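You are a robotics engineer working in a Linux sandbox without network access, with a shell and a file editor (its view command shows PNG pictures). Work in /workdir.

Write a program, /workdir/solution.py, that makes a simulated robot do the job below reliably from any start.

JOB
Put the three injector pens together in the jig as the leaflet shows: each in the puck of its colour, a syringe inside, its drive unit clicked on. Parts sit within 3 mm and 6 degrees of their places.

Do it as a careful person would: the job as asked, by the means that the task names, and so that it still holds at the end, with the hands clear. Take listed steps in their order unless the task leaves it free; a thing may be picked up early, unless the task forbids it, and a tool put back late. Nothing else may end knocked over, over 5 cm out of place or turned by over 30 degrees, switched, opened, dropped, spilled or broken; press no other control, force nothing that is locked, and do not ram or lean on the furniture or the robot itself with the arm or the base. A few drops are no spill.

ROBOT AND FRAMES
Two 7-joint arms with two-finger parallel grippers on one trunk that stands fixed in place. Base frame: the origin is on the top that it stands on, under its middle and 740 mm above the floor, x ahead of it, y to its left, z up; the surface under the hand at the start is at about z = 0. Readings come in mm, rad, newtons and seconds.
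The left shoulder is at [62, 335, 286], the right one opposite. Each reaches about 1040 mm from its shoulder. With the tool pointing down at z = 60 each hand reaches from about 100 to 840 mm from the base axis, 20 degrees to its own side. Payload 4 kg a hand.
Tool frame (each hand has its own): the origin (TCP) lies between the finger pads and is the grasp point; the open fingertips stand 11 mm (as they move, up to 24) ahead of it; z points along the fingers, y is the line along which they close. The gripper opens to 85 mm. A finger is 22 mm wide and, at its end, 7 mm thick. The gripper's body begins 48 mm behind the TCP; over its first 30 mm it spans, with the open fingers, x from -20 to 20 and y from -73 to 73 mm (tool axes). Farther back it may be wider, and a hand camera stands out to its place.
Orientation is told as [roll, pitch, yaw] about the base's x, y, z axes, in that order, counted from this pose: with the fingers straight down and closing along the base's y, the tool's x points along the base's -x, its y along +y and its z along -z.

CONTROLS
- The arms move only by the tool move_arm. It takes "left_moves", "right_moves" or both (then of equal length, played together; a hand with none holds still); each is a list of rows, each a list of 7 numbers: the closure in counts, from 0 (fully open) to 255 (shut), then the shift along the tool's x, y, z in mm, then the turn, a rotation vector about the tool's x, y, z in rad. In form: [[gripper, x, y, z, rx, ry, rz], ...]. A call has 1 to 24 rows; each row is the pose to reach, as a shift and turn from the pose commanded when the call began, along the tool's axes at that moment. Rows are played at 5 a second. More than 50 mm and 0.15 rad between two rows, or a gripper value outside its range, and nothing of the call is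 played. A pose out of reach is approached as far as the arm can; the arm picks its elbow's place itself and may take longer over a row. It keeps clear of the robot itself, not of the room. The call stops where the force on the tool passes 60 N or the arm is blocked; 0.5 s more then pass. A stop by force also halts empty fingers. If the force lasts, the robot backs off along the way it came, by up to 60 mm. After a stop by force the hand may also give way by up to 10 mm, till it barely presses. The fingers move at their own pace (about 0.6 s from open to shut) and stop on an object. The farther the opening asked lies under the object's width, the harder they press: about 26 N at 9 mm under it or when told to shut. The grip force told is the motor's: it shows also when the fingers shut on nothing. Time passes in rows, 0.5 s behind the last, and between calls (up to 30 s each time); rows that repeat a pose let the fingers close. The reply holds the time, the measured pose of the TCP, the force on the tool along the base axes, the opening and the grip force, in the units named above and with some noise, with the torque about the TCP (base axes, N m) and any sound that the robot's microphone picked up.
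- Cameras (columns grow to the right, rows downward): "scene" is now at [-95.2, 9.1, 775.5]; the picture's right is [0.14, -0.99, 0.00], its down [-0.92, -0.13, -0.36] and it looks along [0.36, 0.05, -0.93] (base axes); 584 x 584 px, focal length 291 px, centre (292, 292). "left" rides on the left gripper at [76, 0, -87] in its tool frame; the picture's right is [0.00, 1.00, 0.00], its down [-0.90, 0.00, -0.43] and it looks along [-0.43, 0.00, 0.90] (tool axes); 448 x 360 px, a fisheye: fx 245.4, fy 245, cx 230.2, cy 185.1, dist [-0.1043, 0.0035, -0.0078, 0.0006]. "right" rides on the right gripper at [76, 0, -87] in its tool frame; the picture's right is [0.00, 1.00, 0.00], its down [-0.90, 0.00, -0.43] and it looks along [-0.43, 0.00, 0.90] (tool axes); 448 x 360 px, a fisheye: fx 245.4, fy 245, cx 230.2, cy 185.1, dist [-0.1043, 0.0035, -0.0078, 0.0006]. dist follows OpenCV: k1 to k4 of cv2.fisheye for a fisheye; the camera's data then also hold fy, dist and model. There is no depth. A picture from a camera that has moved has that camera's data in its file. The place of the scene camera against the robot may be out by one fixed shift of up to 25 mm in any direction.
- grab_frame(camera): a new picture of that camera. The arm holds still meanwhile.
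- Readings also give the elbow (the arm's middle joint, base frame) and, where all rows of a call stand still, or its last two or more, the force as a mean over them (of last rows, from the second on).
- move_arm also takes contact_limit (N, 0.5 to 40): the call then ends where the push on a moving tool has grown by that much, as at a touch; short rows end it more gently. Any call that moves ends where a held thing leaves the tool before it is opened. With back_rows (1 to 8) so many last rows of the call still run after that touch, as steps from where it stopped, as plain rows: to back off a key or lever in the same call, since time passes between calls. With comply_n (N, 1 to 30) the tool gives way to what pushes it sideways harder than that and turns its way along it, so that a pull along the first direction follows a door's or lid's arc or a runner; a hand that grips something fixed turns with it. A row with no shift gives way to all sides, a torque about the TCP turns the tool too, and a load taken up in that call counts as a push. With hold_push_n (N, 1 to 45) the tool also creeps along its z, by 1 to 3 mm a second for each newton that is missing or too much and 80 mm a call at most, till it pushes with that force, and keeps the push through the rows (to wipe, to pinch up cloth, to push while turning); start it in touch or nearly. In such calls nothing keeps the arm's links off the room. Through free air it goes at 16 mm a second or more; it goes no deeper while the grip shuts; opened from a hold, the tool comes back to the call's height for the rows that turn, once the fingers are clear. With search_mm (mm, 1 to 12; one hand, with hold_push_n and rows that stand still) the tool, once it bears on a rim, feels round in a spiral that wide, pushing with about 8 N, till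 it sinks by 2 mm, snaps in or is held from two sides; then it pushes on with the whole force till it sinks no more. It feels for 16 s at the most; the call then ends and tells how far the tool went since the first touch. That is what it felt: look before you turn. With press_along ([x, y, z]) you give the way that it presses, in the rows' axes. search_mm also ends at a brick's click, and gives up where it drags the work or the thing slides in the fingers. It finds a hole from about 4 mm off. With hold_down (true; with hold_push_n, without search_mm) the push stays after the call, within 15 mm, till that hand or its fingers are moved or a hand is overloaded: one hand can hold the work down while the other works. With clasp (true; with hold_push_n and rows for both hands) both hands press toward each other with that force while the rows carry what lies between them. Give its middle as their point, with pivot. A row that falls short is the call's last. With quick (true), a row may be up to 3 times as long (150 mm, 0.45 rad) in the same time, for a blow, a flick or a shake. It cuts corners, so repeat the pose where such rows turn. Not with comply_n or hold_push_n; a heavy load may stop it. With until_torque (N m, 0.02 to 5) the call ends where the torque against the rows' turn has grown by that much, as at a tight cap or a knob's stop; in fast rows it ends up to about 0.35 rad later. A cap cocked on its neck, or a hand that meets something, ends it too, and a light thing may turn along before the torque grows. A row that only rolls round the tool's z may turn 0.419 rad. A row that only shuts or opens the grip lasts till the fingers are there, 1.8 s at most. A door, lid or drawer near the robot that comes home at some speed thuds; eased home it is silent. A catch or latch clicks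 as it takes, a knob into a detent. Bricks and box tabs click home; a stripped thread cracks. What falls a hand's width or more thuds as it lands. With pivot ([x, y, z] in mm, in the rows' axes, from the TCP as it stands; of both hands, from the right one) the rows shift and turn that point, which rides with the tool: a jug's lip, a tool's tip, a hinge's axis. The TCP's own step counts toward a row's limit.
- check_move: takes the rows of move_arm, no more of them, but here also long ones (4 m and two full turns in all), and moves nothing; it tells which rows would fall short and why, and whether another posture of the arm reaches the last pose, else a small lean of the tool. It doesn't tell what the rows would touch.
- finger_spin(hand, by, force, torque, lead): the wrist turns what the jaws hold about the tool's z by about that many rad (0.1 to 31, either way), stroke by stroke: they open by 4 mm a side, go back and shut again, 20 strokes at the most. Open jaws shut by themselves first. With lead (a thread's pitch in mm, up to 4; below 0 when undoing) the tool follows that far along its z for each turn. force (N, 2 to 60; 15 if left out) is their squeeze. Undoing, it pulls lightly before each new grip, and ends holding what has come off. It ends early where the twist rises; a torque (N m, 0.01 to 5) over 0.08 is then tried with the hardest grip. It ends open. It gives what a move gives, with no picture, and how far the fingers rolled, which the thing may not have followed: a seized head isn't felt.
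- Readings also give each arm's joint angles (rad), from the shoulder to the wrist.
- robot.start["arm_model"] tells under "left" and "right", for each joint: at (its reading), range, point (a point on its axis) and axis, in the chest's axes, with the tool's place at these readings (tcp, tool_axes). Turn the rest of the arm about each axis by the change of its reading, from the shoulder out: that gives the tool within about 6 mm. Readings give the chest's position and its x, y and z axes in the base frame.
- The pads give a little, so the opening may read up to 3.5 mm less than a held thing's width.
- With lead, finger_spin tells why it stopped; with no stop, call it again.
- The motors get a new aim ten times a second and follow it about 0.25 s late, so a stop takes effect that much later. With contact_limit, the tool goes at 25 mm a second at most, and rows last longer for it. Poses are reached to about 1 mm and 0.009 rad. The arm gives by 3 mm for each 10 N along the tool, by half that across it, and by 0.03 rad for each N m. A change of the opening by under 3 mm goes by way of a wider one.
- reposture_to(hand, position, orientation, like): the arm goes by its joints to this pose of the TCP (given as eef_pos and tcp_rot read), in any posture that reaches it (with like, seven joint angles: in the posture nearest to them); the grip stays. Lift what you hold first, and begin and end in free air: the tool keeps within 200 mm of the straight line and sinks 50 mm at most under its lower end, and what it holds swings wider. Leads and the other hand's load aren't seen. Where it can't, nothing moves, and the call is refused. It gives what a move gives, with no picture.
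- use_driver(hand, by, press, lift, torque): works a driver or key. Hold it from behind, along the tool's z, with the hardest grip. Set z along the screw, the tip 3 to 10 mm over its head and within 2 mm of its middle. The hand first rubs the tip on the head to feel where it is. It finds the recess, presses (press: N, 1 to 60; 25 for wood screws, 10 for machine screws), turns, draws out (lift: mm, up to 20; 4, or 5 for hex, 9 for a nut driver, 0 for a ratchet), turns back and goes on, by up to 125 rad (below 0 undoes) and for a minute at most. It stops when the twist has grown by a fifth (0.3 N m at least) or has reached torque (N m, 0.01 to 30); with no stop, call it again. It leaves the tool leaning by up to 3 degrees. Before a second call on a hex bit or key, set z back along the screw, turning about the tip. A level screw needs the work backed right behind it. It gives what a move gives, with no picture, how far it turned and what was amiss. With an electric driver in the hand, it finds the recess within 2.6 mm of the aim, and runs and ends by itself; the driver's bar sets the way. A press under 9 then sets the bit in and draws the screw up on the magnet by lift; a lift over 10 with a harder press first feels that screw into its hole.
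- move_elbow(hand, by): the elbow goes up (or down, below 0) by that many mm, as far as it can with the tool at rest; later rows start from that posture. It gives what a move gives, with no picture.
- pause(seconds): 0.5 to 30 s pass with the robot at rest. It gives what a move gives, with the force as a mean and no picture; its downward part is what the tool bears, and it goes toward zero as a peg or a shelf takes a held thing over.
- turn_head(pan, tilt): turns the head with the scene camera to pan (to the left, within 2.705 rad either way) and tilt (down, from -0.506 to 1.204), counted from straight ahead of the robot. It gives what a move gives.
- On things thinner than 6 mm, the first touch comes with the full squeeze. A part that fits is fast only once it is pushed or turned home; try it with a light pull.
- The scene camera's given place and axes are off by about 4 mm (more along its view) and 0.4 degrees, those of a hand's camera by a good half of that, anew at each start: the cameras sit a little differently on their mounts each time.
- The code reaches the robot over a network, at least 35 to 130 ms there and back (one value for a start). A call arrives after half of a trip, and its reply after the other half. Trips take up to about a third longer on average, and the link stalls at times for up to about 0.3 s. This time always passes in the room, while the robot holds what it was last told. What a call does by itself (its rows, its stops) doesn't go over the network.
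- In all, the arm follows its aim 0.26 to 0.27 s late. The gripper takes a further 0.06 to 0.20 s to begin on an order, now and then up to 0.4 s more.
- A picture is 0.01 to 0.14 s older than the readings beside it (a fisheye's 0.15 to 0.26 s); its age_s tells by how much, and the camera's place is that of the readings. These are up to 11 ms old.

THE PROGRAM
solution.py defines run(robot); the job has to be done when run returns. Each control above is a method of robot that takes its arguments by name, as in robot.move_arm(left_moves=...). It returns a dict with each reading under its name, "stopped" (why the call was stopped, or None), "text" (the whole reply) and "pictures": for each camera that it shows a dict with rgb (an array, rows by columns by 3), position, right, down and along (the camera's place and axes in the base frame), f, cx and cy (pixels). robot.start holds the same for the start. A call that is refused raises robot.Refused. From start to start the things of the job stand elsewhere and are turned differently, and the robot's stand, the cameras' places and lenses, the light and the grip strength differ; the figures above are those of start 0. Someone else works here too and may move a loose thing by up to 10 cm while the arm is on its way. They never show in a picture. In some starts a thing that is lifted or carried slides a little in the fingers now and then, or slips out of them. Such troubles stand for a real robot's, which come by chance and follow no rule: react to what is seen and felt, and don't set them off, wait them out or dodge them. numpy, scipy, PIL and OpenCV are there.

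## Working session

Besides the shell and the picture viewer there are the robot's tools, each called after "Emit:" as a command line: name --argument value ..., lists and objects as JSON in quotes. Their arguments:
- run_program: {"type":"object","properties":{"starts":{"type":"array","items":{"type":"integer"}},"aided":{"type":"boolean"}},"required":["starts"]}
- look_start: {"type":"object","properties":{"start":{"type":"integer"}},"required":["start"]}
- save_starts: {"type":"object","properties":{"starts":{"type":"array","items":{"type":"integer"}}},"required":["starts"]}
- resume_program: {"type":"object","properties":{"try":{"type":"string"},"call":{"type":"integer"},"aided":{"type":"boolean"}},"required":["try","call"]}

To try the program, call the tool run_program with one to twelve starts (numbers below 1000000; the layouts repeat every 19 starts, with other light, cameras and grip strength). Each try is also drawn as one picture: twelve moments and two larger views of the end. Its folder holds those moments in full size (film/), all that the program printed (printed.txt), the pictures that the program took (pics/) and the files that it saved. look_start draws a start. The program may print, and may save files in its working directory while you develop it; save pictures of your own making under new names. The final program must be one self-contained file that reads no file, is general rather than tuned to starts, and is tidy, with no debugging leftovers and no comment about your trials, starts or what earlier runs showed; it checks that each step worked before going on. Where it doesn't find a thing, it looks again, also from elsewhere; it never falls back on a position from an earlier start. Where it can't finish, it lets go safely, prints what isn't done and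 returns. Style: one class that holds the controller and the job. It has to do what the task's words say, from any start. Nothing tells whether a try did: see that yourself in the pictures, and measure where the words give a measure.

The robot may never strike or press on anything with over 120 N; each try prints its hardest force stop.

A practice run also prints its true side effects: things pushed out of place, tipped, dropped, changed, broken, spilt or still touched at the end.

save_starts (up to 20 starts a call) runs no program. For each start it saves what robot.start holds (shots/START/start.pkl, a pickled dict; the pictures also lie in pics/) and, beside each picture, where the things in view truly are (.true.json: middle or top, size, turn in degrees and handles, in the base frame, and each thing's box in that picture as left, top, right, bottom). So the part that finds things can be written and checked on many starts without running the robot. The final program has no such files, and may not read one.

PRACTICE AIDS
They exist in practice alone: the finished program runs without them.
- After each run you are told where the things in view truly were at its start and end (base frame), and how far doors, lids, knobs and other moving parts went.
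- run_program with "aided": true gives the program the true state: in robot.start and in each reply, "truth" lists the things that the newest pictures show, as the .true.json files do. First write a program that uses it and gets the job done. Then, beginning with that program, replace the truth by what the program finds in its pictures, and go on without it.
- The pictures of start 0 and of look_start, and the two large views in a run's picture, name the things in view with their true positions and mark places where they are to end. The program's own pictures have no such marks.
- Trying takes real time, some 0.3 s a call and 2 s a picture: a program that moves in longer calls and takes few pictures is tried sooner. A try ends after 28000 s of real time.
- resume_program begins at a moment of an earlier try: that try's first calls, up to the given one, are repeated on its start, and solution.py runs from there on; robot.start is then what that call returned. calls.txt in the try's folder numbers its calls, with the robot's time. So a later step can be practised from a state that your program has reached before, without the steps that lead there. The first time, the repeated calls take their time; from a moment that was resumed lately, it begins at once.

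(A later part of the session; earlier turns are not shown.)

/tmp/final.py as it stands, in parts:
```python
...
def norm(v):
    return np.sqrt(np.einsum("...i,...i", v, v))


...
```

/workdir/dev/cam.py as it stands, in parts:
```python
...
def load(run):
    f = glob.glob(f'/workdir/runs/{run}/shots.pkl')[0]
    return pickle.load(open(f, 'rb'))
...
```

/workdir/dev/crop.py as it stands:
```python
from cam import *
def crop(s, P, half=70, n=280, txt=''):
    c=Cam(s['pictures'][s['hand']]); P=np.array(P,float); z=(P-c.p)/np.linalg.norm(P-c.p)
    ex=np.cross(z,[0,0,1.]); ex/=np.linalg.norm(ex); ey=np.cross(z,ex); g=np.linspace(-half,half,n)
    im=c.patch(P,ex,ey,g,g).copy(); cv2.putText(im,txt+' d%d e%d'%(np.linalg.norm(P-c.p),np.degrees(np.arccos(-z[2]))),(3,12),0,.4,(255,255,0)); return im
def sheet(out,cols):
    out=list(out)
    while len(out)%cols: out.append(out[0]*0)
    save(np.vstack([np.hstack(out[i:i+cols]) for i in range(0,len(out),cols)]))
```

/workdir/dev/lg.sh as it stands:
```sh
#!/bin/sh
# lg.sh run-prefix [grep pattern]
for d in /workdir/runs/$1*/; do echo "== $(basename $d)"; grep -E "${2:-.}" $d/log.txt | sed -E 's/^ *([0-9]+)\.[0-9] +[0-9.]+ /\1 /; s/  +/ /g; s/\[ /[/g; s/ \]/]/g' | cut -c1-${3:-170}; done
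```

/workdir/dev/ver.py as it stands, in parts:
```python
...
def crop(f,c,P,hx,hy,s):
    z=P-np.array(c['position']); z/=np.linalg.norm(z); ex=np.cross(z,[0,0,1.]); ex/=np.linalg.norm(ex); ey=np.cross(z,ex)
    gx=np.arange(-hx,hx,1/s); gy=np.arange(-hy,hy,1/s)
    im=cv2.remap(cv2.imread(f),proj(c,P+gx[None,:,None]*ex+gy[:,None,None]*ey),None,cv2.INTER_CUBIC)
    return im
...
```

Emit:
run_program --starts '[172,173,175,176,177,179,182,184,185,186]' --aided true

```text
start 172: the program ran to its end; ended at 1016 s after 510 calls; force stops 0; side effects: none; picture: runs/030_start172/film.png
truly, at the start (base frame, mm): orange pen shell middle [315.0, 181.0, 57.0], turned 118.0 degrees; filled pen syringe middle [344.0, 276.0, 52.0], turned 118.0 degrees; teal pen shell middle [253.0, 148.0, 57.0], turned 118.0 degrees; filled pen syringe middle [282.0, 243.0, 52.0], turned 118.0 degrees; purple pen shell middle [376.0, 214.0, 57.0], turned 118.0 degrees; filled pen syringe middle [220.0, 210.0, 52.0], turned 118.0 degrees; orange drive unit middle [484.0, -145.0, 37.0], turned -103.0 degrees; teal drive unit middle [375.0, -91.0, 47.0], turned 9.0 degrees; purple drive unit middle [303.0, -204.0, 37.0], turned -111.0 degrees; leaflet middle [627.0, -55.0, 133.0], turned -88.0 degrees; drive unit board middle [400.0, -280.0, 12.0], turned -90.0 degrees; shell board middle [298.0, 212.0, 24.0], turned -62.0 degrees
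truly, at the end (base frame, mm): orange pen shell middle [370.0, 36.0, 55.0], turned 78.0 degrees; teal pen shell middle [370.0, -50.0, 55.0], turned 100.0 degrees; purple pen shell middle [370.0, -135.0, 55.0], turned -151.0 degrees; orange drive unit middle [370.0, 36.0, 125.0], turned -83.0 degrees; teal drive unit middle [370.0, -50.0, 125.0], turned 176.0 degrees; purple drive unit middle [370.0, -135.0, 125.0], turned -91.0 degrees; test vial middle [405.0, 753.0, 39.0], turned 90.0 degrees; test vial middle [340.0, 753.0, 39.0], turned 90.0 degrees; test vial middle [470.0, 753.0, 39.0], turned 90.0 degrees; test vial middle [405.0, 815.0, 39.0], turned 90.0 degrees; test vial middle [470.0, 815.0, 39.0], turned 90.0 degrees; spacer sleeve middle [360.0, -845.0, 35.0], turned 90.0 degrees; spacer sleeve middle [305.0, -845.0, 35.0], turned 90.0 degrees; spacer sleeve middle [360.0, -905.0, 35.0], turned 90.0 degrees; spacer sleeve middle [305.0, -905.0, 35.0], turned 90.0 degrees; spacer board middle [250.0, -875.0, 16.0], turned -90.0 degrees
Mishap: dropped on purpose
Mishap: dropped on purpose
Mishap: dropped on purpose
All three pens are assembled.

start 173: the program ran to its end; ended at 1162 s after 542 calls; force stops 0; side effects: none; picture: runs/030_start173/film.png
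truly, at the start (base frame, mm): orange pen shell middle [307.0, 147.0, 57.0], turned 59.0 degrees; filled pen syringe middle [403.0, 172.0, 52.0], turned 59.0 degrees; teal pen shell middle [246.0, 183.0, 57.0], turned 59.0 degrees; filled pen syringe middle [342.0, 208.0, 52.0], turned 59.0 degrees; purple pen shell middle [367.0, 112.0, 57.0], turned 59.0 degrees; filled pen syringe middle [282.0, 243.0, 52.0], turned 59.0 degrees; orange drive unit middle [228.0, -122.0, 37.0], turned 8.0 degrees; teal drive unit middle [405.0, -147.0, 37.0], turned -5.0 degrees; purple drive unit middle [388.0, -232.0, 37.0], turned -154.0 degrees; leaflet middle [575.0, -108.0, 133.0], turned -89.0 degrees; shell board middle [324.0, 177.0, 24.0], turned -121.0 degrees; drive unit board middle [350.0, -330.0, 12.0], turned -90.0 degrees
truly, at the end (base frame, mm): orange pen shell middle [320.0, -15.0, 55.0], turned 40.0 degrees; teal pen shell middle [320.0, -100.0, 55.0], turned 168.0 degrees; purple pen shell middle [320.0, -185.0, 55.0], turned 25.0 degrees; orange drive unit middle [320.0, -15.0, 125.0], turned 7.0 degrees; teal drive unit middle [320.0, -100.0, 125.0], turned 32.0 degrees; purple drive unit middle [320.0, -185.0, 125.0], turned -165.0 degrees; test vial middle [420.0, 703.0, 39.0], turned 90.0 degrees; drive unit board middle [350.0, -330.0, 12.0], turned -90.0 degrees; spacer sleeve middle [310.0, -895.0, 35.0], turned 90.0 degrees; spacer sleeve middle [255.0, -895.0, 35.0], turned 90.0 degrees
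Mishap: dropped on purpose
Mishap: dropped on purpose
Mishap: dropped on purpose
All three pens are assembled.

start 175: the program ran to its end; ended at 3206 s after 1366 calls; force stops 0; side effects: none; picture: runs/030_start175/film.png
truly, at the start (base frame, mm): orange pen shell middle [260.0, 183.0, 57.0], turned 117.0 degrees; filled pen syringe middle [290.0, 277.0, 52.0], turned 117.0 degrees; teal pen shell middle [198.0, 151.0, 57.0], turned 117.0 degrees; filled pen syringe middle [228.0, 245.0, 52.0], turned 117.0 degrees; purple pen shell middle [322.0, 215.0, 57.0], turned 117.0 degrees; filled pen syringe middle [166.0, 213.0, 52.0], turned 117.0 degrees; orange drive unit middle [308.0, -49.0, 47.0], turned -44.0 degrees; teal drive unit middle [239.0, 26.0, 37.0], turned 97.0 degrees; purple drive unit middle [271.0, -239.0, 49.0], turned -125.0 degrees; leaflet middle [485.0, 138.0, 133.0], turned -90.0 degrees; drive unit board middle [238.0, -254.0, 12.0], turned -119.0 degrees; shell board middle [244.0, 214.0, 24.0], turned -63.0 degrees
truly, at the end (base frame, mm): orange pen shell middle [320.0, 86.0, 55.0], turned 88.0 degrees; teal pen shell middle [320.0, 0.0, 55.0], turned -139.0 degrees; filled pen syringe middle [250.0, 32.0, 6.0], turned 6.0 degrees; purple pen shell middle [320.0, -85.0, 55.0], turned -163.0 degrees; orange drive unit middle [320.0, 86.0, 125.0], turned -17.0 degrees; teal drive unit middle [234.0, 26.0, 37.0], turned 96.0 degrees; purple drive unit middle [320.0, -85.0, 125.0], turned -108.0 degrees; test vial middle [355.0, 803.0, 39.0], turned 90.0 degrees; spacer sleeve middle [310.0, -795.0, 35.0], turned 90.0 degrees; test vial middle [420.0, 803.0, 39.0], turned 90.0 degrees; spacer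 sleeve middle [255.0, -795.0, 35.0], turned 90.0 degrees; spacer sleeve middle [310.0, -855.0, 35.0], turned 90.0 degrees; test vial middle [420.0, 865.0, 39.0], turned 90.0 degrees; spacer sleeve middle [255.0, -855.0, 35.0], turned 90.0 degrees; spacer board middle [200.0, -825.0, 16.0], turned -90.0 degrees
Mishap: stopped in row 16 (right hand): the held thing left the tool; the commanded pose is now the measured one
Mishap: dropped on purpose
Mishap: dropped on purpose
Mishap: no way to grip the syringe
Mishap: no way to grip the syringe
Mishap: no way to grip the syringe
Mishap: no way to grip the syringe
Mishap: no way to grip the syringe
Mishap: no way to grip the syringe
Mishap: no syringe is seen
Mishap: no way to grip the syringe
Mishap: no way to grip the syringe
Mishap: no way to grip the syringe
Mishap: no way to grip the syringe
Mishap: no way to grip the syringe
Mishap: dropped on purpose
Not fitted: teal syringe, teal drive

start 176: the program ran to its end; ended at 1170 s after 567 calls; force stops 0; side effects: none; picture: runs/030_start176/film.png
truly, at the start (base frame, mm): orange pen shell middle [237.0, 208.0, 57.0], turned 97.0 degrees; filled pen syringe middle [299.0, 285.0, 52.0], turned 97.0 degrees; teal pen shell middle [168.0, 200.0, 57.0], turned 97.0 degrees; filled pen syringe middle [229.0, 277.0, 52.0], turned 97.0 degrees; purple pen shell middle [307.0, 216.0, 57.0], turned 97.0 degrees; filled pen syringe middle [159.0, 269.0, 52.0], turned 97.0 degrees; orange drive unit middle [303.0, -180.0, 49.0], turned -132.0 degrees; teal drive unit middle [307.0, -96.0, 37.0], turned -50.0 degrees; purple drive unit middle [350.0, -4.0, 37.0], turned -180.0 degrees; leaflet middle [484.0, 0.0, 133.0], turned -90.0 degrees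; drive unit board middle [219.0, -196.0, 12.0], turned -90.0 degrees; shell board middle [233.0, 243.0, 24.0], turned -83.0 degrees
truly, at the end (base frame, mm): orange pen shell middle [219.0, 85.0, 55.0], turned 78.0 degrees; filled pen syringe middle [220.0, -85.0, 62.0], turned 30.0 degrees; teal pen shell middle [220.0, 0.0, 55.0], turned 69.0 degrees; purple pen shell middle [219.0, -85.0, 55.0], turned -92.0 degrees; orange drive unit middle [219.0, 85.0, 125.0], turned -123.0 degrees; teal drive unit middle [220.0, 0.0, 125.0], turned -60.0 degrees; purple drive unit middle [219.0, -85.0, 125.0], turned 22.0 degrees; test vial middle [320.0, 803.0, 39.0], turned 90.0 degrees; spacer sleeve middle [210.0, -795.0, 35.0], turned 90.0 degrees; test vial middle [190.0, 803.0, 39.0], turned 90.0 degrees; test vial middle [255.0, 865.0, 39.0], turned 90.0 degrees; spacer sleeve middle [155.0, -795.0, 35.0], turned 90.0 degrees; spacer sleeve middle [210.0, -855.0, 35.0], turned 90.0 degrees; test vial middle [190.0, 865.0, 39.0], turned 90.0 degrees; spacer sleeve middle [155.0, -855.0, 35.0], turned 90.0 degrees
Mishap: dropped on purpose
Mishap: dropped on purpose
Mishap: dropped on purpose
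All three pens are assembled.

start 177: the program ran to its end; ended at 958 s after 480 calls; force stops 0; side effects: none; picture: runs/030_start177/film.png
truly, at the start (base frame, mm): orange pen shell middle [280.0, 252.0, 57.0], turned 86.0 degrees; filled pen syringe middle [355.0, 317.0, 52.0], turned 86.0 degrees; teal pen shell middle [210.0, 258.0, 57.0], turned 86.0 degrees; filled pen syringe middle [285.0, 322.0, 52.0], turned 86.0 degrees; purple pen shell middle [349.0, 247.0, 57.0], turned 86.0 degrees; filled pen syringe middle [215.0, 328.0, 52.0], turned 86.0 degrees; orange drive unit middle [293.0, -251.0, 49.0], turned -131.0 degrees; teal drive unit middle [351.0, -248.0, 37.0], turned 115.0 degrees; purple drive unit middle [344.0, 16.0, 37.0], turned 130.0 degrees; leaflet middle [519.0, 100.0, 133.0], turned -86.0 degrees; shell board middle [282.0, 287.0, 24.0], turned -94.0 degrees; drive unit board middle [208.0, -220.0, 12.0], turned -103.0 degrees
truly, at the end (base frame, mm): orange pen shell middle [270.0, 135.0, 55.0], turned 56.0 degrees; teal pen shell middle [270.0, 50.0, 55.0], turned 44.0 degrees; purple pen shell middle [270.0, -35.0, 55.0], turned 71.0 degrees; orange drive unit middle [270.0, 135.0, 125.0], turned -101.0 degrees; teal drive unit middle [270.0, 50.0, 125.0], turned 134.0 degrees; purple drive unit middle [270.0, -35.0, 125.0], turned -42.0 degrees; spacer sleeve middle [260.0, -745.0, 35.0], turned 90.0 degrees; spacer sleeve middle [205.0, -745.0, 35.0], turned 90.0 degrees; spacer sleeve middle [260.0, -805.0, 35.0], turned 90.0 degrees; test vial middle [370.0, 853.0, 39.0], turned 90.0 degrees; test vial middle [305.0, 853.0, 39.0], turned 90.0 degrees; spacer sleeve middle [205.0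, -805.0, 35.0], turned 90.0 degrees; test vial middle [240.0, 853.0, 39.0], turned 90.0 degrees; spacer board middle [150.0, -775.0, 16.0], turned -90.0 degrees; shell board middle [283.0, 288.0, 24.0], turned -94.0 degrees
Mishap: dropped on purpose
Mishap: dropped on purpose
Mishap: dropped on purpose
All three pens are assembled.

start 179: the program ran to its end; ended at 1190 s after 583 calls; force stops 0; side effects: none; picture: runs/030_start179/film.png
truly, at the start (base frame, mm): orange pen shell middle [303.0, 218.0, 57.0], turned 120.0 degrees; filled pen syringe middle [328.0, 314.0, 52.0], turned 120.0 degrees; teal pen shell middle [242.0, 183.0, 57.0], turned 120.0 degrees; filled pen syringe middle [268.0, 279.0, 52.0], turned 120.0 degrees; purple pen shell middle [363.0, 253.0, 57.0], turned 120.0 degrees; filled pen syringe middle [207.0, 244.0, 52.0], turned 120.0 degrees; orange drive unit middle [265.0, -216.0, 37.0], turned 52.0 degrees; teal drive unit middle [402.0, 54.0, 37.0], turned 76.0 degrees; purple drive unit middle [323.0, -254.0, 10.0], turned -8.0 degrees; leaflet middle [529.0, -50.0, 133.0], turned -90.0 degrees; shell board middle [285.0, 248.0, 24.0], turned -60.0 degrees; drive unit board middle [288.0, -327.0, 12.0], turned -98.0 degrees
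truly, at the end (base frame, mm): orange pen shell middle [270.0, 35.0, 55.0], turned 83.0 degrees; teal pen shell middle [270.0, -50.0, 55.0], turned 130.0 degrees; purple pen shell middle [270.0, -134.0, 55.0], turned 169.0 degrees; orange drive unit middle [270.0, 35.0, 125.0], turned 53.0 degrees; teal drive unit middle [270.0, -50.0, 125.0], turned 140.0 degrees; purple drive unit middle [270.0, -134.0, 125.0], turned -121.0 degrees; test vial middle [240.0, 753.0, 39.0], turned 90.0 degrees; test vial middle [240.0, 815.0, 39.0], turned 90.0 degrees; spacer sleeve middle [260.0, -845.0, 35.0], turned 90.0 degrees; drive unit board middle [288.0, -327.0, 12.0], turned -98.0 degrees; spacer sleeve middle [205.0, -845.0, 35.0], turned 90.0 degrees; spacer sleeve middle [260.0, -905.0, 35.0], turned 90.0 degrees; spacer sleeve middle [205.0, -905.0, 35.0], turned 90.0 degrees
Mishap: dropped on purpose
Mishap: dropped on purpose
Mishap: dropped on purpose
All three pens are assembled.

start 182: the program ran to its end; ended at 2702 s after 1135 calls; force stops 0; side effects: none; picture: runs/030_start182/film.png
truly, at the start (base frame, mm): orange pen shell middle [255.0, 221.0, 57.0], turned 105.0 degrees; filled pen syringe middle [303.0, 307.0, 52.0], turned 105.0 degrees; teal pen shell middle [187.0, 203.0, 57.0], turned 105.0 degrees; filled pen syringe middle [236.0, 289.0, 52.0], turned 105.0 degrees; purple pen shell middle [322.0, 240.0, 57.0], turned 105.0 degrees; filled pen syringe middle [168.0, 270.0, 52.0], turned 105.0 degrees; orange drive unit middle [222.0, -11.0, 47.0], turned 100.0 degrees; teal drive unit middle [270.0, -348.0, 37.0], turned 10.0 degrees; purple drive unit middle [297.0, -80.0, 37.0], turned 162.0 degrees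; leaflet middle [473.0, -78.0, 133.0], turned -89.0 degrees; shell board middle [245.0, 255.0, 24.0], turned -75.0 degrees; drive unit board middle [250.0, -280.0, 12.0], turned -90.0 degrees
truly, at the end (base frame, mm): orange pen shell middle [220.0, 36.0, 55.0], turned 85.0 degrees; filled pen syringe middle [303.0, 308.0, 52.0], turned 106.0 degrees; teal pen shell middle [285.0, -91.0, 10.0], turned -175.0 degrees; filled pen syringe middle [220.0, -135.0, 62.0], turned 175.0 degrees; purple pen shell middle [220.0, -134.0, 55.0], turned 137.0 degrees; orange drive unit middle [220.0, 36.0, 125.0], turned 130.0 degrees; teal drive unit middle [270.0, -348.0, 37.0], turned 10.0 degrees; purple drive unit middle [220.0, -134.0, 125.0], turned 93.0 degrees; test vial middle [190.0, 753.0, 39.0], turned 90.0 degrees; test vial middle [190.0, 815.0, 39.0], turned 90.0 degrees; spacer sleeve middle [210.0, -845.0, 35.0], turned 90.0 degrees; spacer sleeve middle [155.0, -845.0, 35.0], turned 90.0 degrees; spacer sleeve middle [210.0, -905.0, 35.0], turned 90.0 degrees; drive unit board middle [250.0, -280.0, 12.0], turned -90.0 degrees
Mishap: dropped on purpose
Mishap: no shell is seen
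Mishap: no shell is seen
Mishap: no shell is seen
Mishap: no shell is seen
Mishap: no shell is seen
Mishap: no shell is seen
Mishap: no shell is seen
Mishap: no shell is seen
Mishap: no shell is seen
Mishap: no shell is seen
Mishap: no shell is seen
Not fitted: teal shell, teal syringe, teal drive

start 184: the program ran to its end; ended at 1878 s after 891 calls; force stops 0; side effects: none; picture: runs/030_start184/film.png
truly, at the start (base frame, mm): orange pen shell middle [177.0, 122.0, 57.0], turned 82.0 degrees; filled pen syringe middle [257.0, 181.0, 52.0], turned 82.0 degrees; teal pen shell middle [108.0, 132.0, 57.0], turned 82.0 degrees; filled pen syringe middle [188.0, 191.0, 52.0], turned 82.0 degrees; purple pen shell middle [247.0, 111.0, 57.0], turned 82.0 degrees; filled pen syringe middle [118.0, 201.0, 52.0], turned 82.0 degrees; orange drive unit middle [372.0, -392.0, 37.0], turned 21.0 degrees; teal drive unit middle [289.0, -7.0, 37.0], turned -155.0 degrees; purple drive unit middle [167.0, -192.0, 37.0], turned 54.0 degrees; leaflet middle [470.0, -87.0, 133.0], turned -90.0 degrees; drive unit board middle [250.0, -330.0, 12.0], turned -90.0 degrees; shell board middle [182.0, 156.0, 24.0], turned -98.0 degrees
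truly, at the end (base frame, mm): orange pen shell middle [220.0, -14.0, 55.0], turned 77.0 degrees; teal pen shell middle [220.0, -100.0, 55.0], turned -171.0 degrees; purple pen shell middle [220.0, -185.0, 55.0], turned 61.0 degrees; orange drive unit middle [220.0, -14.0, 125.0], turned 101.0 degrees; teal drive unit middle [220.0, -100.0, 125.0], turned -48.0 degrees; purple drive unit middle [220.0, -185.0, 125.0], turned 54.0 degrees; test vial middle [320.0, 703.0, 39.0], turned 90.0 degrees; test vial middle [190.0, 765.0, 39.0], turned 90.0 degrees; drive unit board middle [250.0, -330.0, 12.0], turned -90.0 degrees; spacer sleeve middle [210.0, -895.0, 35.0], turned 90.0 degrees
Mishap: dropped on purpose
Mishap: stopped in row 11 (right hand): the held thing left the tool; the commanded pose is now the measured one
Mishap: dropped on purpose
Mishap: dropped on purpose
All three pens are assembled.

start 185: the program ran to its end; ended at 1021 s after 498 calls; force stops 0; side effects: none; picture: runs/030_start185/film.png
truly, at the start (base frame, mm): orange pen shell middle [336.0, 185.0, 57.0], turned 92.0 degrees; filled pen syringe middle [403.0, 257.0, 52.0], turned 92.0 degrees; teal pen shell middle [266.0, 183.0, 57.0], turned 92.0 degrees; filled pen syringe middle [333.0, 255.0, 52.0], turned 92.0 degrees; purple pen shell middle [406.0, 187.0, 57.0], turned 92.0 degrees; filled pen syringe middle [263.0, 253.0, 52.0], turned 92.0 degrees; orange drive unit middle [273.0, -185.0, 37.0], turned 106.0 degrees; teal drive unit middle [355.0, -362.0, 49.0], turned 4.0 degrees; purple drive unit middle [358.0, -211.0, 37.0], turned 5.0 degrees; leaflet middle [595.0, -120.0, 133.0], turned -91.0 degrees; shell board middle [335.0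, 220.0, 24.0], turned -88.0 degrees; drive unit board middle [322.0, -316.0, 12.0], turned -112.0 degrees
truly, at the end (base frame, mm): orange pen shell middle [370.0, 35.0, 55.0], turned 52.0 degrees; filled pen syringe middle [370.0, -134.0, 62.0], turned 41.0 degrees; teal pen shell middle [370.0, -49.0, 55.0], turned 65.0 degrees; filled pen syringe middle [370.0, -49.0, 62.0], turned 64.0 degrees; purple pen shell middle [370.0, -134.0, 55.0], turned 42.0 degrees; orange drive unit middle [370.0, 35.0, 125.0], turned 96.0 degrees; teal drive unit middle [370.0, -49.0, 125.0], turned 64.0 degrees; purple drive unit middle [370.0, -134.0, 125.0], turned 5.0 degrees; test vial middle [470.0, 753.0, 39.0], turned 90.0 degrees; test vial middle [470.0, 815.0, 39.0], turned 90.0 degrees; spacer sleeve middle [360.0, -845.0, 35.0], turned 90.0 degrees; spacer sleeve middle [305.0, -845.0, 35.0], turned 90.0 degrees; drive unit board middle [322.0, -316.0, 12.0], turned -112.0 degrees; spacer sleeve middle [360.0, -905.0, 35.0], turned 90.0 degrees; spacer sleeve middle [305.0, -905.0, 35.0], turned 90.0 degrees; spacer board middle [250.0, -875.0, 16.0], turned -90.0 degrees
Mishap: dropped on purpose
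Mishap: dropped on purpose
Mishap: dropped on purpose
All three pens are assembled.

start 186: the program ran to its end; ended at 691 s after 353 calls; force stops 0; side effects: none; picture: runs/030_start186/film.png
truly, at the start (base frame, mm): orange pen shell middle [268.0, 239.0, 57.0], turned 103.0 degrees; filled pen syringe middle [320.0, 323.0, 52.0], turned 103.0 degrees; teal pen shell middle [200.0, 223.0, 57.0], turned 103.0 degrees; filled pen syringe middle [252.0, 307.0, 52.0], turned 103.0 degrees; purple pen shell middle [336.0, 255.0, 57.0], turned 103.0 degrees; filled pen syringe middle [184.0, 291.0, 52.0], turned 103.0 degrees; orange drive unit middle [144.0, -278.0, 37.0], turned 156.0 degrees; teal drive unit middle [329.0, 49.0, 37.0], turned -28.0 degrees; purple drive unit middle [336.0, -151.0, 37.0], turned 36.0 degrees; leaflet middle [522.0, -27.0, 133.0], turned -89.0 degrees; drive unit board middle [300.0, -230.0, 12.0], turned -90.0 degrees; shell board middle [260.0, 273.0, 24.0], turned -77.0 degrees
truly, at the end (base frame, mm): orange pen shell middle [270.0, 85.0, 55.0], turned 83.0 degrees; filled pen syringe middle [270.0, -84.0, 62.0], turned 139.0 degrees; teal pen shell middle [270.0, 0.0, 55.0], turned 65.0 degrees; filled pen syringe middle [270.0, 0.0, 62.0], turned 84.0 degrees; purple pen shell middle [270.0, -84.0, 55.0], turned 139.0 degrees; orange drive unit middle [270.0, 85.0, 125.0], turned 146.0 degrees; teal drive unit middle [270.0, 0.0, 125.0], turned -46.0 degrees; purple drive unit middle [270.0, -84.0, 125.0], turned 56.0 degrees; test vial middle [370.0, 803.0, 39.0], turned 90.0 degrees; spacer sleeve middle [260.0, -795.0, 35.0], turned 90.0 degrees; test vial middle [240.0, 803.0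, 39.0], turned 90.0 degrees; spacer sleeve middle [205.0, -795.0, 35.0], turned 90.0 degrees; spacer sleeve middle [260.0, -855.0, 35.0], turned 90.0 degrees; test vial middle [240.0, 865.0, 39.0], turned 90.0 degrees; spacer sleeve middle [205.0, -855.0, 35.0], turned 90.0 degrees; spacer board middle [150.0, -825.0, 16.0], turned -90.0 degrees
Mishap: dropped on purpose
Mishap: dropped on purpose
Mishap: dropped on purpose
All three pens are assembled.
```

```bash
cd /workdir; dev/lg.sh 030_start182 'MISHAP|DROP|SURVEY|find_parts|PICK|RAKE|set_down|inspect|left the tool|thud' 170 | head -32;  dev/lg.sh 030_start175 'MISHAP|DROP|SURVEY|PICK|RAKE|set_down|inspect|left the tool|thud' 170 | head -40; dev/lg.sh 030_start184 'MISHAP|DROP|PICK|RAKE|set_down|left the tool|thud' 150; ls -la runs/030*/shots.pkl | awk '{print $5}' | tr '\n' ' '
```

```text
== 030_start182
122 l find_parts 0 9
122 l SURVEY #0-20 leaflet [377.5 -85.] 1 wall 575.0 slabs [219.7 -48.8]-90 [245. 255.]15 [250. -277.5]-1 fitted 0
122 l PICK <odr [221.6 -10.7 47.] s0.41> left gap 41 cost 0.6 pitch 0 contact [0. 0. 5.] s 60 lean 0
174 l set_down None -> <odr [325. -189. 37.] s0.39>
174 l PICK <osh [253.6 221.5 57.] s0.37> right gap 41 cost 1.0 pitch 0 contact [0. 0. 5.] s 60 lean 0
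215 r PICK <tsh [187.3 203.4 57.] s0.38> right gap 41 cost 0.8 pitch 0 contact [0. 0. 5.] s 60 lean 0
230 r DROP <tsh [225.8 21.9 165.] ax(-0.00 -0.01 1.00) s0.38>
231 r MISHAP fit ('shell',) teal RuntimeError('dropped on purpose') ['fit', 'line_up', 'view_of_rim', 'travel', 'travel', 'play']
274 r find_parts 1 7 <pdr [330.6 -84.1 10.5] ax(1.00 -0.02 0.00) s0.50>
347 l find_parts 1 7 <pdr [330.4 -83.1 10.5] ax(1.00 -0.02 0.00) s0.53>
386 l find_parts 1 8 <pdr [330.6 -83.1 10.5] ax(1.00 -0.03 0.00) s0.49> <tsh [286.5 -76.6 49.4] ax(0.12 -0.11 0.99) s0.16>
417 l find_parts 1 7 <pdr [330.6 -83.1 10.5] ax(1.00 -0.03 0.00) s0.49>
417 l SURVEY #32-58 leaflet [375. -82.5] 1 wall 570.0 slabs [219.7 -48.8]-90 [247.5 255.]15 [250. -277.5]-1 fitted 1
417 l MISHAP fit ('shell',) teal RuntimeError('no shell is seen') ['fit', 'fetch']
529 r find_parts 1 7 <pdr [331.1 -83.5 10.5] ax(1.00 -0.02 0.00) s0.53>
563 r find_parts 1 7 <pdr [330.5 -83.5 10.5] ax(1.00 -0.03 0.00) s0.47>
563 r SURVEY #58-81 leaflet [377.5 -82.5] 1 wall 570.0 slabs [219.7 -48.8]-90 [247.5 252.5]15 [250. -277.5]-1 fitted 1
563 r MISHAP fit ('shell',) teal RuntimeError('no shell is seen') ['fit', 'fetch']
673 l find_parts 1 7 <pdr [330.6 -83.4 10.5] ax(1.00 -0.02 0.00) s0.54>
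717 l find_parts 1 7 <pdr [330.7 -83.1 10.5] ax(1.00 -0.02 0.00) s0.49>
717 l SURVEY #81-104 leaflet [375. -82.5] 1 wall 570.0 slabs [219.7 -48.8]-90 [247.5 255.]16 [250. -277.5]-1 fitted 1
717 l MISHAP fit ('shell',) teal RuntimeError('no shell is seen') ['fit', 'fetch']
835 r find_parts 1 7 <pdr [330.8 -83.5 10.5] ax(1.00 -0.02 0.00) s0.54>
874 r find_parts 1 7 <pdr [330.8 -83.8 10.5] ax(1.00 -0.02 0.00) s0.48>
874 r SURVEY #104-127 leaflet [377.5 -85.] 1 wall 577.5 slabs [219.7 -48.8]-90 [247.5 255.]15 [250. -277.5]-1 fitted 1
874 r MISHAP fit ('shell',) teal RuntimeError('no shell is seen') ['fit', 'fetch']
991 l find_parts 1 8 <pdr [330.9 -83.2 10.5] ax(1.00 -0.02 0.00) s0.53> <tsh [262.1 -65. 33.3] ax(-0.92 0.31 0.25) s0.16>
1028 l find_parts 1 8 <pdr [330.5 -83.1 10.5] ax(1.00 -0.02 0.00) s0.48> <tsh [263.1 -64.9 32.4] ax(-0.93 0.29 0.24) s0.12>
1060 l find_parts 1 7 <pdr [330.5 -83. 10.5] ax(1.00 -0.02 0.00) s0.48>
1060 l SURVEY #127-153 leaflet [377.5 -82.5] 1 wall 570.0 slabs [219.7 -48.8]-90 [247.5 255.]15 [250. -277.5]-1 fitted 1
1060 l MISHAP fit ('shell',) teal RuntimeError('no shell is seen') ['fit', 'fetch']
== 030_start175
124 l SURVEY #0-20 leaflet [390. 142.5] 0 wall 677.5 slabs [320.2 0.9]-90 [245. 212.5]27 [240. -252.5]151 fitted 0
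124 l PICK <odr [307.9 -48.4 47.] s0.38> left gap 41 cost 0.0 pitch 0 contact [0. 0. 5.] s 60 lean 0
176 l set_down None -> <odr [191.8 -70.3 37.] s0.46>
176 l PICK <osh [260.3 184. 57.] s0.43> left gap 41 cost 1.0 pitch -15 contact [0. 0. 5.] s 60 lean 15
205 l PICK <tsh [199.1 151.2 57.] s0.38> right gap 41 cost 1.0 pitch 0 contact [0. 0. 5.] s 60 lean 0
234 r >> heard: thud
234 r >> stopped in row 16 (right hand): the held thing left the tool
234 r MISHAP fit ('shell',) teal RuntimeError('stopped in row 16 (right hand): the held thing left the tool; the commanded pose is now the measured one') ['fit', 'line_up
323 r SURVEY #32-45 leaflet [387.5 147.5] 0 wall 672.5 slabs [320.2 0.9]-90 [245. 212.5]27 [240. -252.5]151 fitted 1
347 r inspect #47 <tsh [246.8 -9.6 10.5] ax(-0.25 -0.97 0.00) s0.36> <tsh [246.8 -9.5 10.5] ax(-0.25 -0.97 0.00) s0.37> err[-0.2 0.5 0.5] tilt 90/91
347 r PICK <tsh [246.8 -9.5 10.5] ax(-0.25 -0.97 0.00) s0.37> left gap 35 cost 11.5 pitch 52 contact [6.9 0. 19.1] s 50 lean 39
410 l set_down teal -> <tsh [371.9 -367. 45.] s0.38>
410 l PICK <tsh [371.9 -367. 45.] s0.38> left gap 41 cost 2.0 pitch -30 contact [0. 0. 5.] s 60 lean 30
464 l PICK <psh [322. 216. 57.] s0.35> left gap 41 cost 0.8 pitch -15 contact [0. 0. 5.] s 60 lean 15
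487 l DROP <psh [321.1 -83.6 152.6] ax(0.01 0.00 1.00) s0.35>
488 l MISHAP fit ('shell',) purple RuntimeError('dropped on purpose') ['fit', 'line_up', 'view_of_rim', 'travel', 'travel', 'play']
569 l SURVEY #60-73 leaflet [387.5 142.5] 0 wall 675.0 slabs [320.2 0.9]-90 [245. 215.]28 [240. -252.5]151 fitted 2
593 l inspect #75 <psh [209.9 -61.5 10.5] ax(-0.70 0.71 0.00) s0.35> <psh [209.5 -61.1 10.5] ax(-0.70 0.71 0.00) s0.37> err[0.5 0.9 0.5] tilt 90/91
593 l RAKE <psh [209.5 -61.1 10.5] ax(-0.70 0.71 0.00) s0.37> right [26. -15. 0.] gap 13 cost 8.2 pitch 90 contact [0. 0. 32.6] s 21 lean 20
653 r inspect #80 <psh [235.7 -76.7 10.5] ax(-0.70 0.71 0.00) s0.34> <psh [234.9 -76.8 10.5] ax(-0.70 0.71 0.00) s0.36> err[-0.1 0.2 0.5] tilt 90/90
653 r PICK <psh [234.9 -76.8 10.5] ax(-0.70 0.71 0.00) s0.36> right gap 35 cost 3.5 pitch -110 contact [4.4 0. 16.5] s 36 lean 20
701 r set_down purple -> <psh [400.9 -190.4 10.8] ax(0.17 -0.98 0.00)>
720 r inspect #87 <psh [400.9 -190.4 10.8] ax(0.17 -0.98 0.00)> <psh [400.2 -190.1 10.5] ax(0.18 -0.98 0.00) s0.37> err[0.2 0.9 0.5] tilt 90/91
720 r PICK <psh [400.2 -190.1 10.5] ax(0.18 -0.98 0.00) s0.37> right gap 35 cost 4.8 pitch 42 contact [4.1 0. 17.8] s 50 lean 48
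772 r set_down purple -> <psh [326.7 381. 45.] s0.30>
772 r PICK <psh [326.7 381. 45.] s0.30> right gap 41 cost 2.0 pitch -30 contact [0. 0. 5.] s 60 lean 30
808 r PICK <sy [164.8 214.7 52.] s0.41> right gap 35 cost 0.9 pitch -15 contact [0. 0. 7.] s 79 lean 15
842 r PICK <sy [226.9 247. 52.] s0.48> right gap 35 cost 0.1 pitch 0 contact [0. 0. 7.] s 79 lean 0
856 r DROP <sy [318.5 12.2 206.6] ax(-0.00 -0.01 1.00) s0.48>
858 r MISHAP fit ('syringe',) teal RuntimeError('dropped on purpose') ['fit', 'line_up', 'view_of_rim', 'travel', 'travel', 'play']
945 r SURVEY #106-119 leaflet [387.5 147.5] 0 wall 672.5 slabs [320.2 0.9]-90 [245. 212.5]28 [240. -252.5]151 fitted 4
975 r inspect #121 <sy [250.4 30.6 6.] ax(-0.10 0.99 0.03) s0.32> <sy [250.3 30.6 6.] ax(-0.10 0.99 0.03) s0.31> err[0.3 -1.4 -0.] tilt 88/88
975 r MISHAP fit ('syringe',) teal RuntimeError('no way to grip the syringe') ['fit', 'fetch', 'advance']
1117 l SURVEY #122-145 leaflet [390. 142.5] 0 wall 672.5 slabs [320.2 0.9]-90 [245. 215.]28 [240. -252.5]151 fitted 4
1146 l inspect #147 <sy [249.8 31.3 6.] ax(-0.12 0.99 0.03) s0.35> <sy [250.2 31.6 6.] ax(-0.11 0.99 0.03) s0.34> err[0.2 -0.4 -0.] tilt 88/88
1146 l MISHAP fit ('syringe',) teal RuntimeError('no way to grip the syringe') ['fit', 'fetch', 'advance']
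1298 r SURVEY #148-171 leaflet [387.5 140.] 0 wall 672.5 slabs [320.2 0.9]-90 [245. 215.]28 [240. -252.5]151 fitted 4
1330 r inspect #173 <sy [250.5 30.8 6.] ax(-0.11 0.99 0.03) s0.31> <sy [250.2 30.8 6.] ax(-0.11 0.99 0.03) s0.32> err[0.2 -1.2 -0.] tilt 88/88
1330 r MISHAP fit ('syringe',) teal RuntimeError('no way to grip the syringe') ['fit', 'fetch', 'advance']
== 030_start184
127 l PICK <pdr [167.6 -191.2 37.] s0.38> left gap 41 cost 0.6 pitch 0 contact [0. 0. 5.] s 60 lean 0
185 l set_down None -> <pdr [446.4 230.8 37.] s0.38>
185 l PICK <osh [178. 121.6 57.] s0.40> left gap 41 cost 1.0 pitch -15 contact [0. 0. 5.] s 60 lean 15
215 l PICK <tsh [110.1 131.3 57.] s0.32> left gap 41 cost 1.4 pitch -15 contact [0. 0. 5.] s 60 lean 15
230 l DROP <tsh [134.4 64. 162.6] ax(-0.00 -0.00 1.00) s0.32>
231 l >> heard: thud
231 l MISHAP fit ('shell',) teal RuntimeError('dropped on purpose') ['fit', 'line_up', 'view_of_rim', 'travel', 'travel', 'play']
368 r RAKE <tsh [205.7 53.9 10.5] ax(0.96 0.27 0.00) s0.42> right [-90. 0. 0.] gap 13 cost 1.5 pitch 90 contact [0. 0. 32.6] s 45 lean 10
418 r PICK <tsh [153.5 59.5 10.5] ax(0.96 0.27 0.00) s0.41> right gap 35 cost 7.1 pitch -70 contact [-4.4 0. 16.5] s 36 lean 20
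458 r set_down teal -> <tsh [296.8 275.2 10.9] ax(0.64 -0.77 -0.01)>
480 r PICK <tsh [296.6 275.7 10.5] ax(0.64 -0.77 0.00) s0.36> right gap 35 cost 2.5 pitch 52 contact [5.1 0. 16.8] s 50 lean 38
527 r set_down teal -> <tsh [251. 379.6 45.] s0.38>
527 r PICK <tsh [251. 379.6 45.] s0.38> right gap 41 cost 1.8 pitch -30 contact [0. 0. 5.] s 60 lean 30
551 r >> stopped in row 11 (right hand): the held thing left the tool
551 r MISHAP fit ('shell',) teal RuntimeError('stopped in row 11 (right hand): the held thing left the tool; the commanded pose is now the measured on
728 r PICK <tsh [240.4 293.1 10.5] ax(-0.32 -0.95 0.00) s0.37> right gap 35 cost 4.6 pitch -70 contact [-4.4 0. 16.5] s 50 lean 20
769 r set_down teal -> <tsh [311.7 304.6 10.4] ax(0.64 -0.77 -0.01)>
795 l PICK <tsh [311.8 305.8 10.5] ax(0.65 -0.76 0.00) s0.36> right gap 35 cost 5.1 pitch 52 contact [5.1 0. 16.8] s 50 lean 38
856 r set_down teal -> <tsh [280. 380.2 45.] s0.39>
856 r PICK <tsh [280. 380.2 45.] s0.39> right gap 41 cost 3.0 pitch -30 contact [0. 0. 5.] s 60 lean 30
915 r PICK <psh [247.2 112.3 57.] s0.41> right gap 41 cost 1.2 pitch -15 contact [0. 0. 5.] s 60 lean 15
946 r PICK <sy [119.2 201.9 52.] s0.40> right gap 35 cost 0.9 pitch -15 contact [0. 0. 7.] s 79 lean 15
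961 r DROP <sy [162.1 147.2 169.9] ax(0.00 -0.00 1.00) s0.40>
963 r >> heard: thud
963 r MISHAP fit ('syringe',) orange RuntimeError('dropped on purpose') ['fit', 'line_up', 'view_of_rim', 'travel', 'travel', 'play']
1148 r PICK <sy [88.7 75. 14.] ax(-0.43 -0.89 -0.15) s0.32> right gap 25 cost 4.4 pitch -110 contact [5.9 0. 20.9] s 50 lean 11
1189 r set_down orange -> <sy [280.5 289.5 7.8] ax(0.86 0.50 -0.01)>
1213 r PICK <sy [281. 290.9 6.] ax(0.87 0.49 0.03) s0.30> left gap 25 cost 4.5 pitch 42 contact [7.4 0. 21.] s 50 lean 46
1364 l PICK <sy [188.1 191.8 52.] s0.45> left gap 35 cost 1.6 pitch -30 contact [0. 0. 7.] s 79 lean 30
1400 l PICK <sy [257.7 181.7 52.] s0.45> left gap 35 cost 0.9 pitch -15 contact [0. 0. 7.] s 79 lean 15
1432 l PICK <odr [373. -391.2 37.] s0.37> right gap 41 cost 1.8 pitch -15 contact [0. 0. 5.] s 60 lean 15
1483 r PICK <tdr [289.5 -6.2 37.] s0.41> right gap 41 cost 0.8 pitch -15 contact [0. 0. 5.] s 60 lean 15
1497 r DROP <tdr [289.6 -6.3 144.] ax(-0.00 0.00 1.00) s0.41>
1498 r >> heard: thud
1498 r MISHAP fit ('drive',) teal RuntimeError('dropped on purpose') ['fit', 'line_up', 'view_of_rim', 'travel', 'travel', 'play']
1615 r PICK <tdr [319.3 -55.8 10.5] ax(0.51 -0.86 0.00) s0.49> left gap 35 cost 3.6 pitch 90 contact [0. 0. 14.7] s 50 lean 0
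1675 l set_down teal -> <tdr [325.2 66. 11.] ax(-0.00 -1.00 0.00)>
1695 l PICK <tdr [325.4 65.4 10.5] ax(-0.01 -1.00 0.00) s0.48> left gap 35 cost 5.9 pitch 52 contact [5.1 0. 16.8] s 50 lean 38
1743 l set_down teal -> <tdr [430. -399.2 37.] s0.39>
1743 l PICK <tdr [430. -399.2 37.] s0.39> right gap 41 cost 3.2 pitch 0 contact [0. 0. 5.] s 60 lean 0
1792 r PICK <pdr [446.2 230.2 37.] s0.39> left gap 41 cost 1.0 pitch 0 contact [0. 0. 5.] s 60 lean 0
69271652 73148831 209204043 73182129 64400097 78510852 181460661 110212103 66839566 47326221 
```

```bash
cd /workdir; cat > dev/n8.py <<'E'
import sys; sys.path.insert(0,'dev')
from off import *
out=[]
for run,a,b,name in (('030_start182',32,58,'teal pen shell'),('030_start175',106,122,'syringe')):
    S=load(run); T=[t for s in S[a:b] for t in s['truth'] if name in t['name'] and t['centre'][2]<30]; print(T[-1])
    P=np.array(T[-1]['centre'],float); L=sorted(S[a:b],key=lambda s:norm(s['pictures'][s['hand']]['position']-P))[:3]
    out+=[crop(s,P,100,320) for s in L]
sheet(out,3)
E
python dev/n8.py
```

```text
{'name': 'teal pen shell', 'centre': [284.0, -91.0, 10.0], 'size': [21.0, 21.0, 90.0], 'yaw': -175.0, 'tilt': 90, 'foot_top_z': [-4.0, 25.0]}
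{'name': 'filled pen syringe', 'centre': [250.0, 32.0, 6.0], 'size': [15.0, 15.0, 80.0], 'yaw': 6.0, 'tilt': 88, 'foot_top_z': [-4.0, 16.0]}
```

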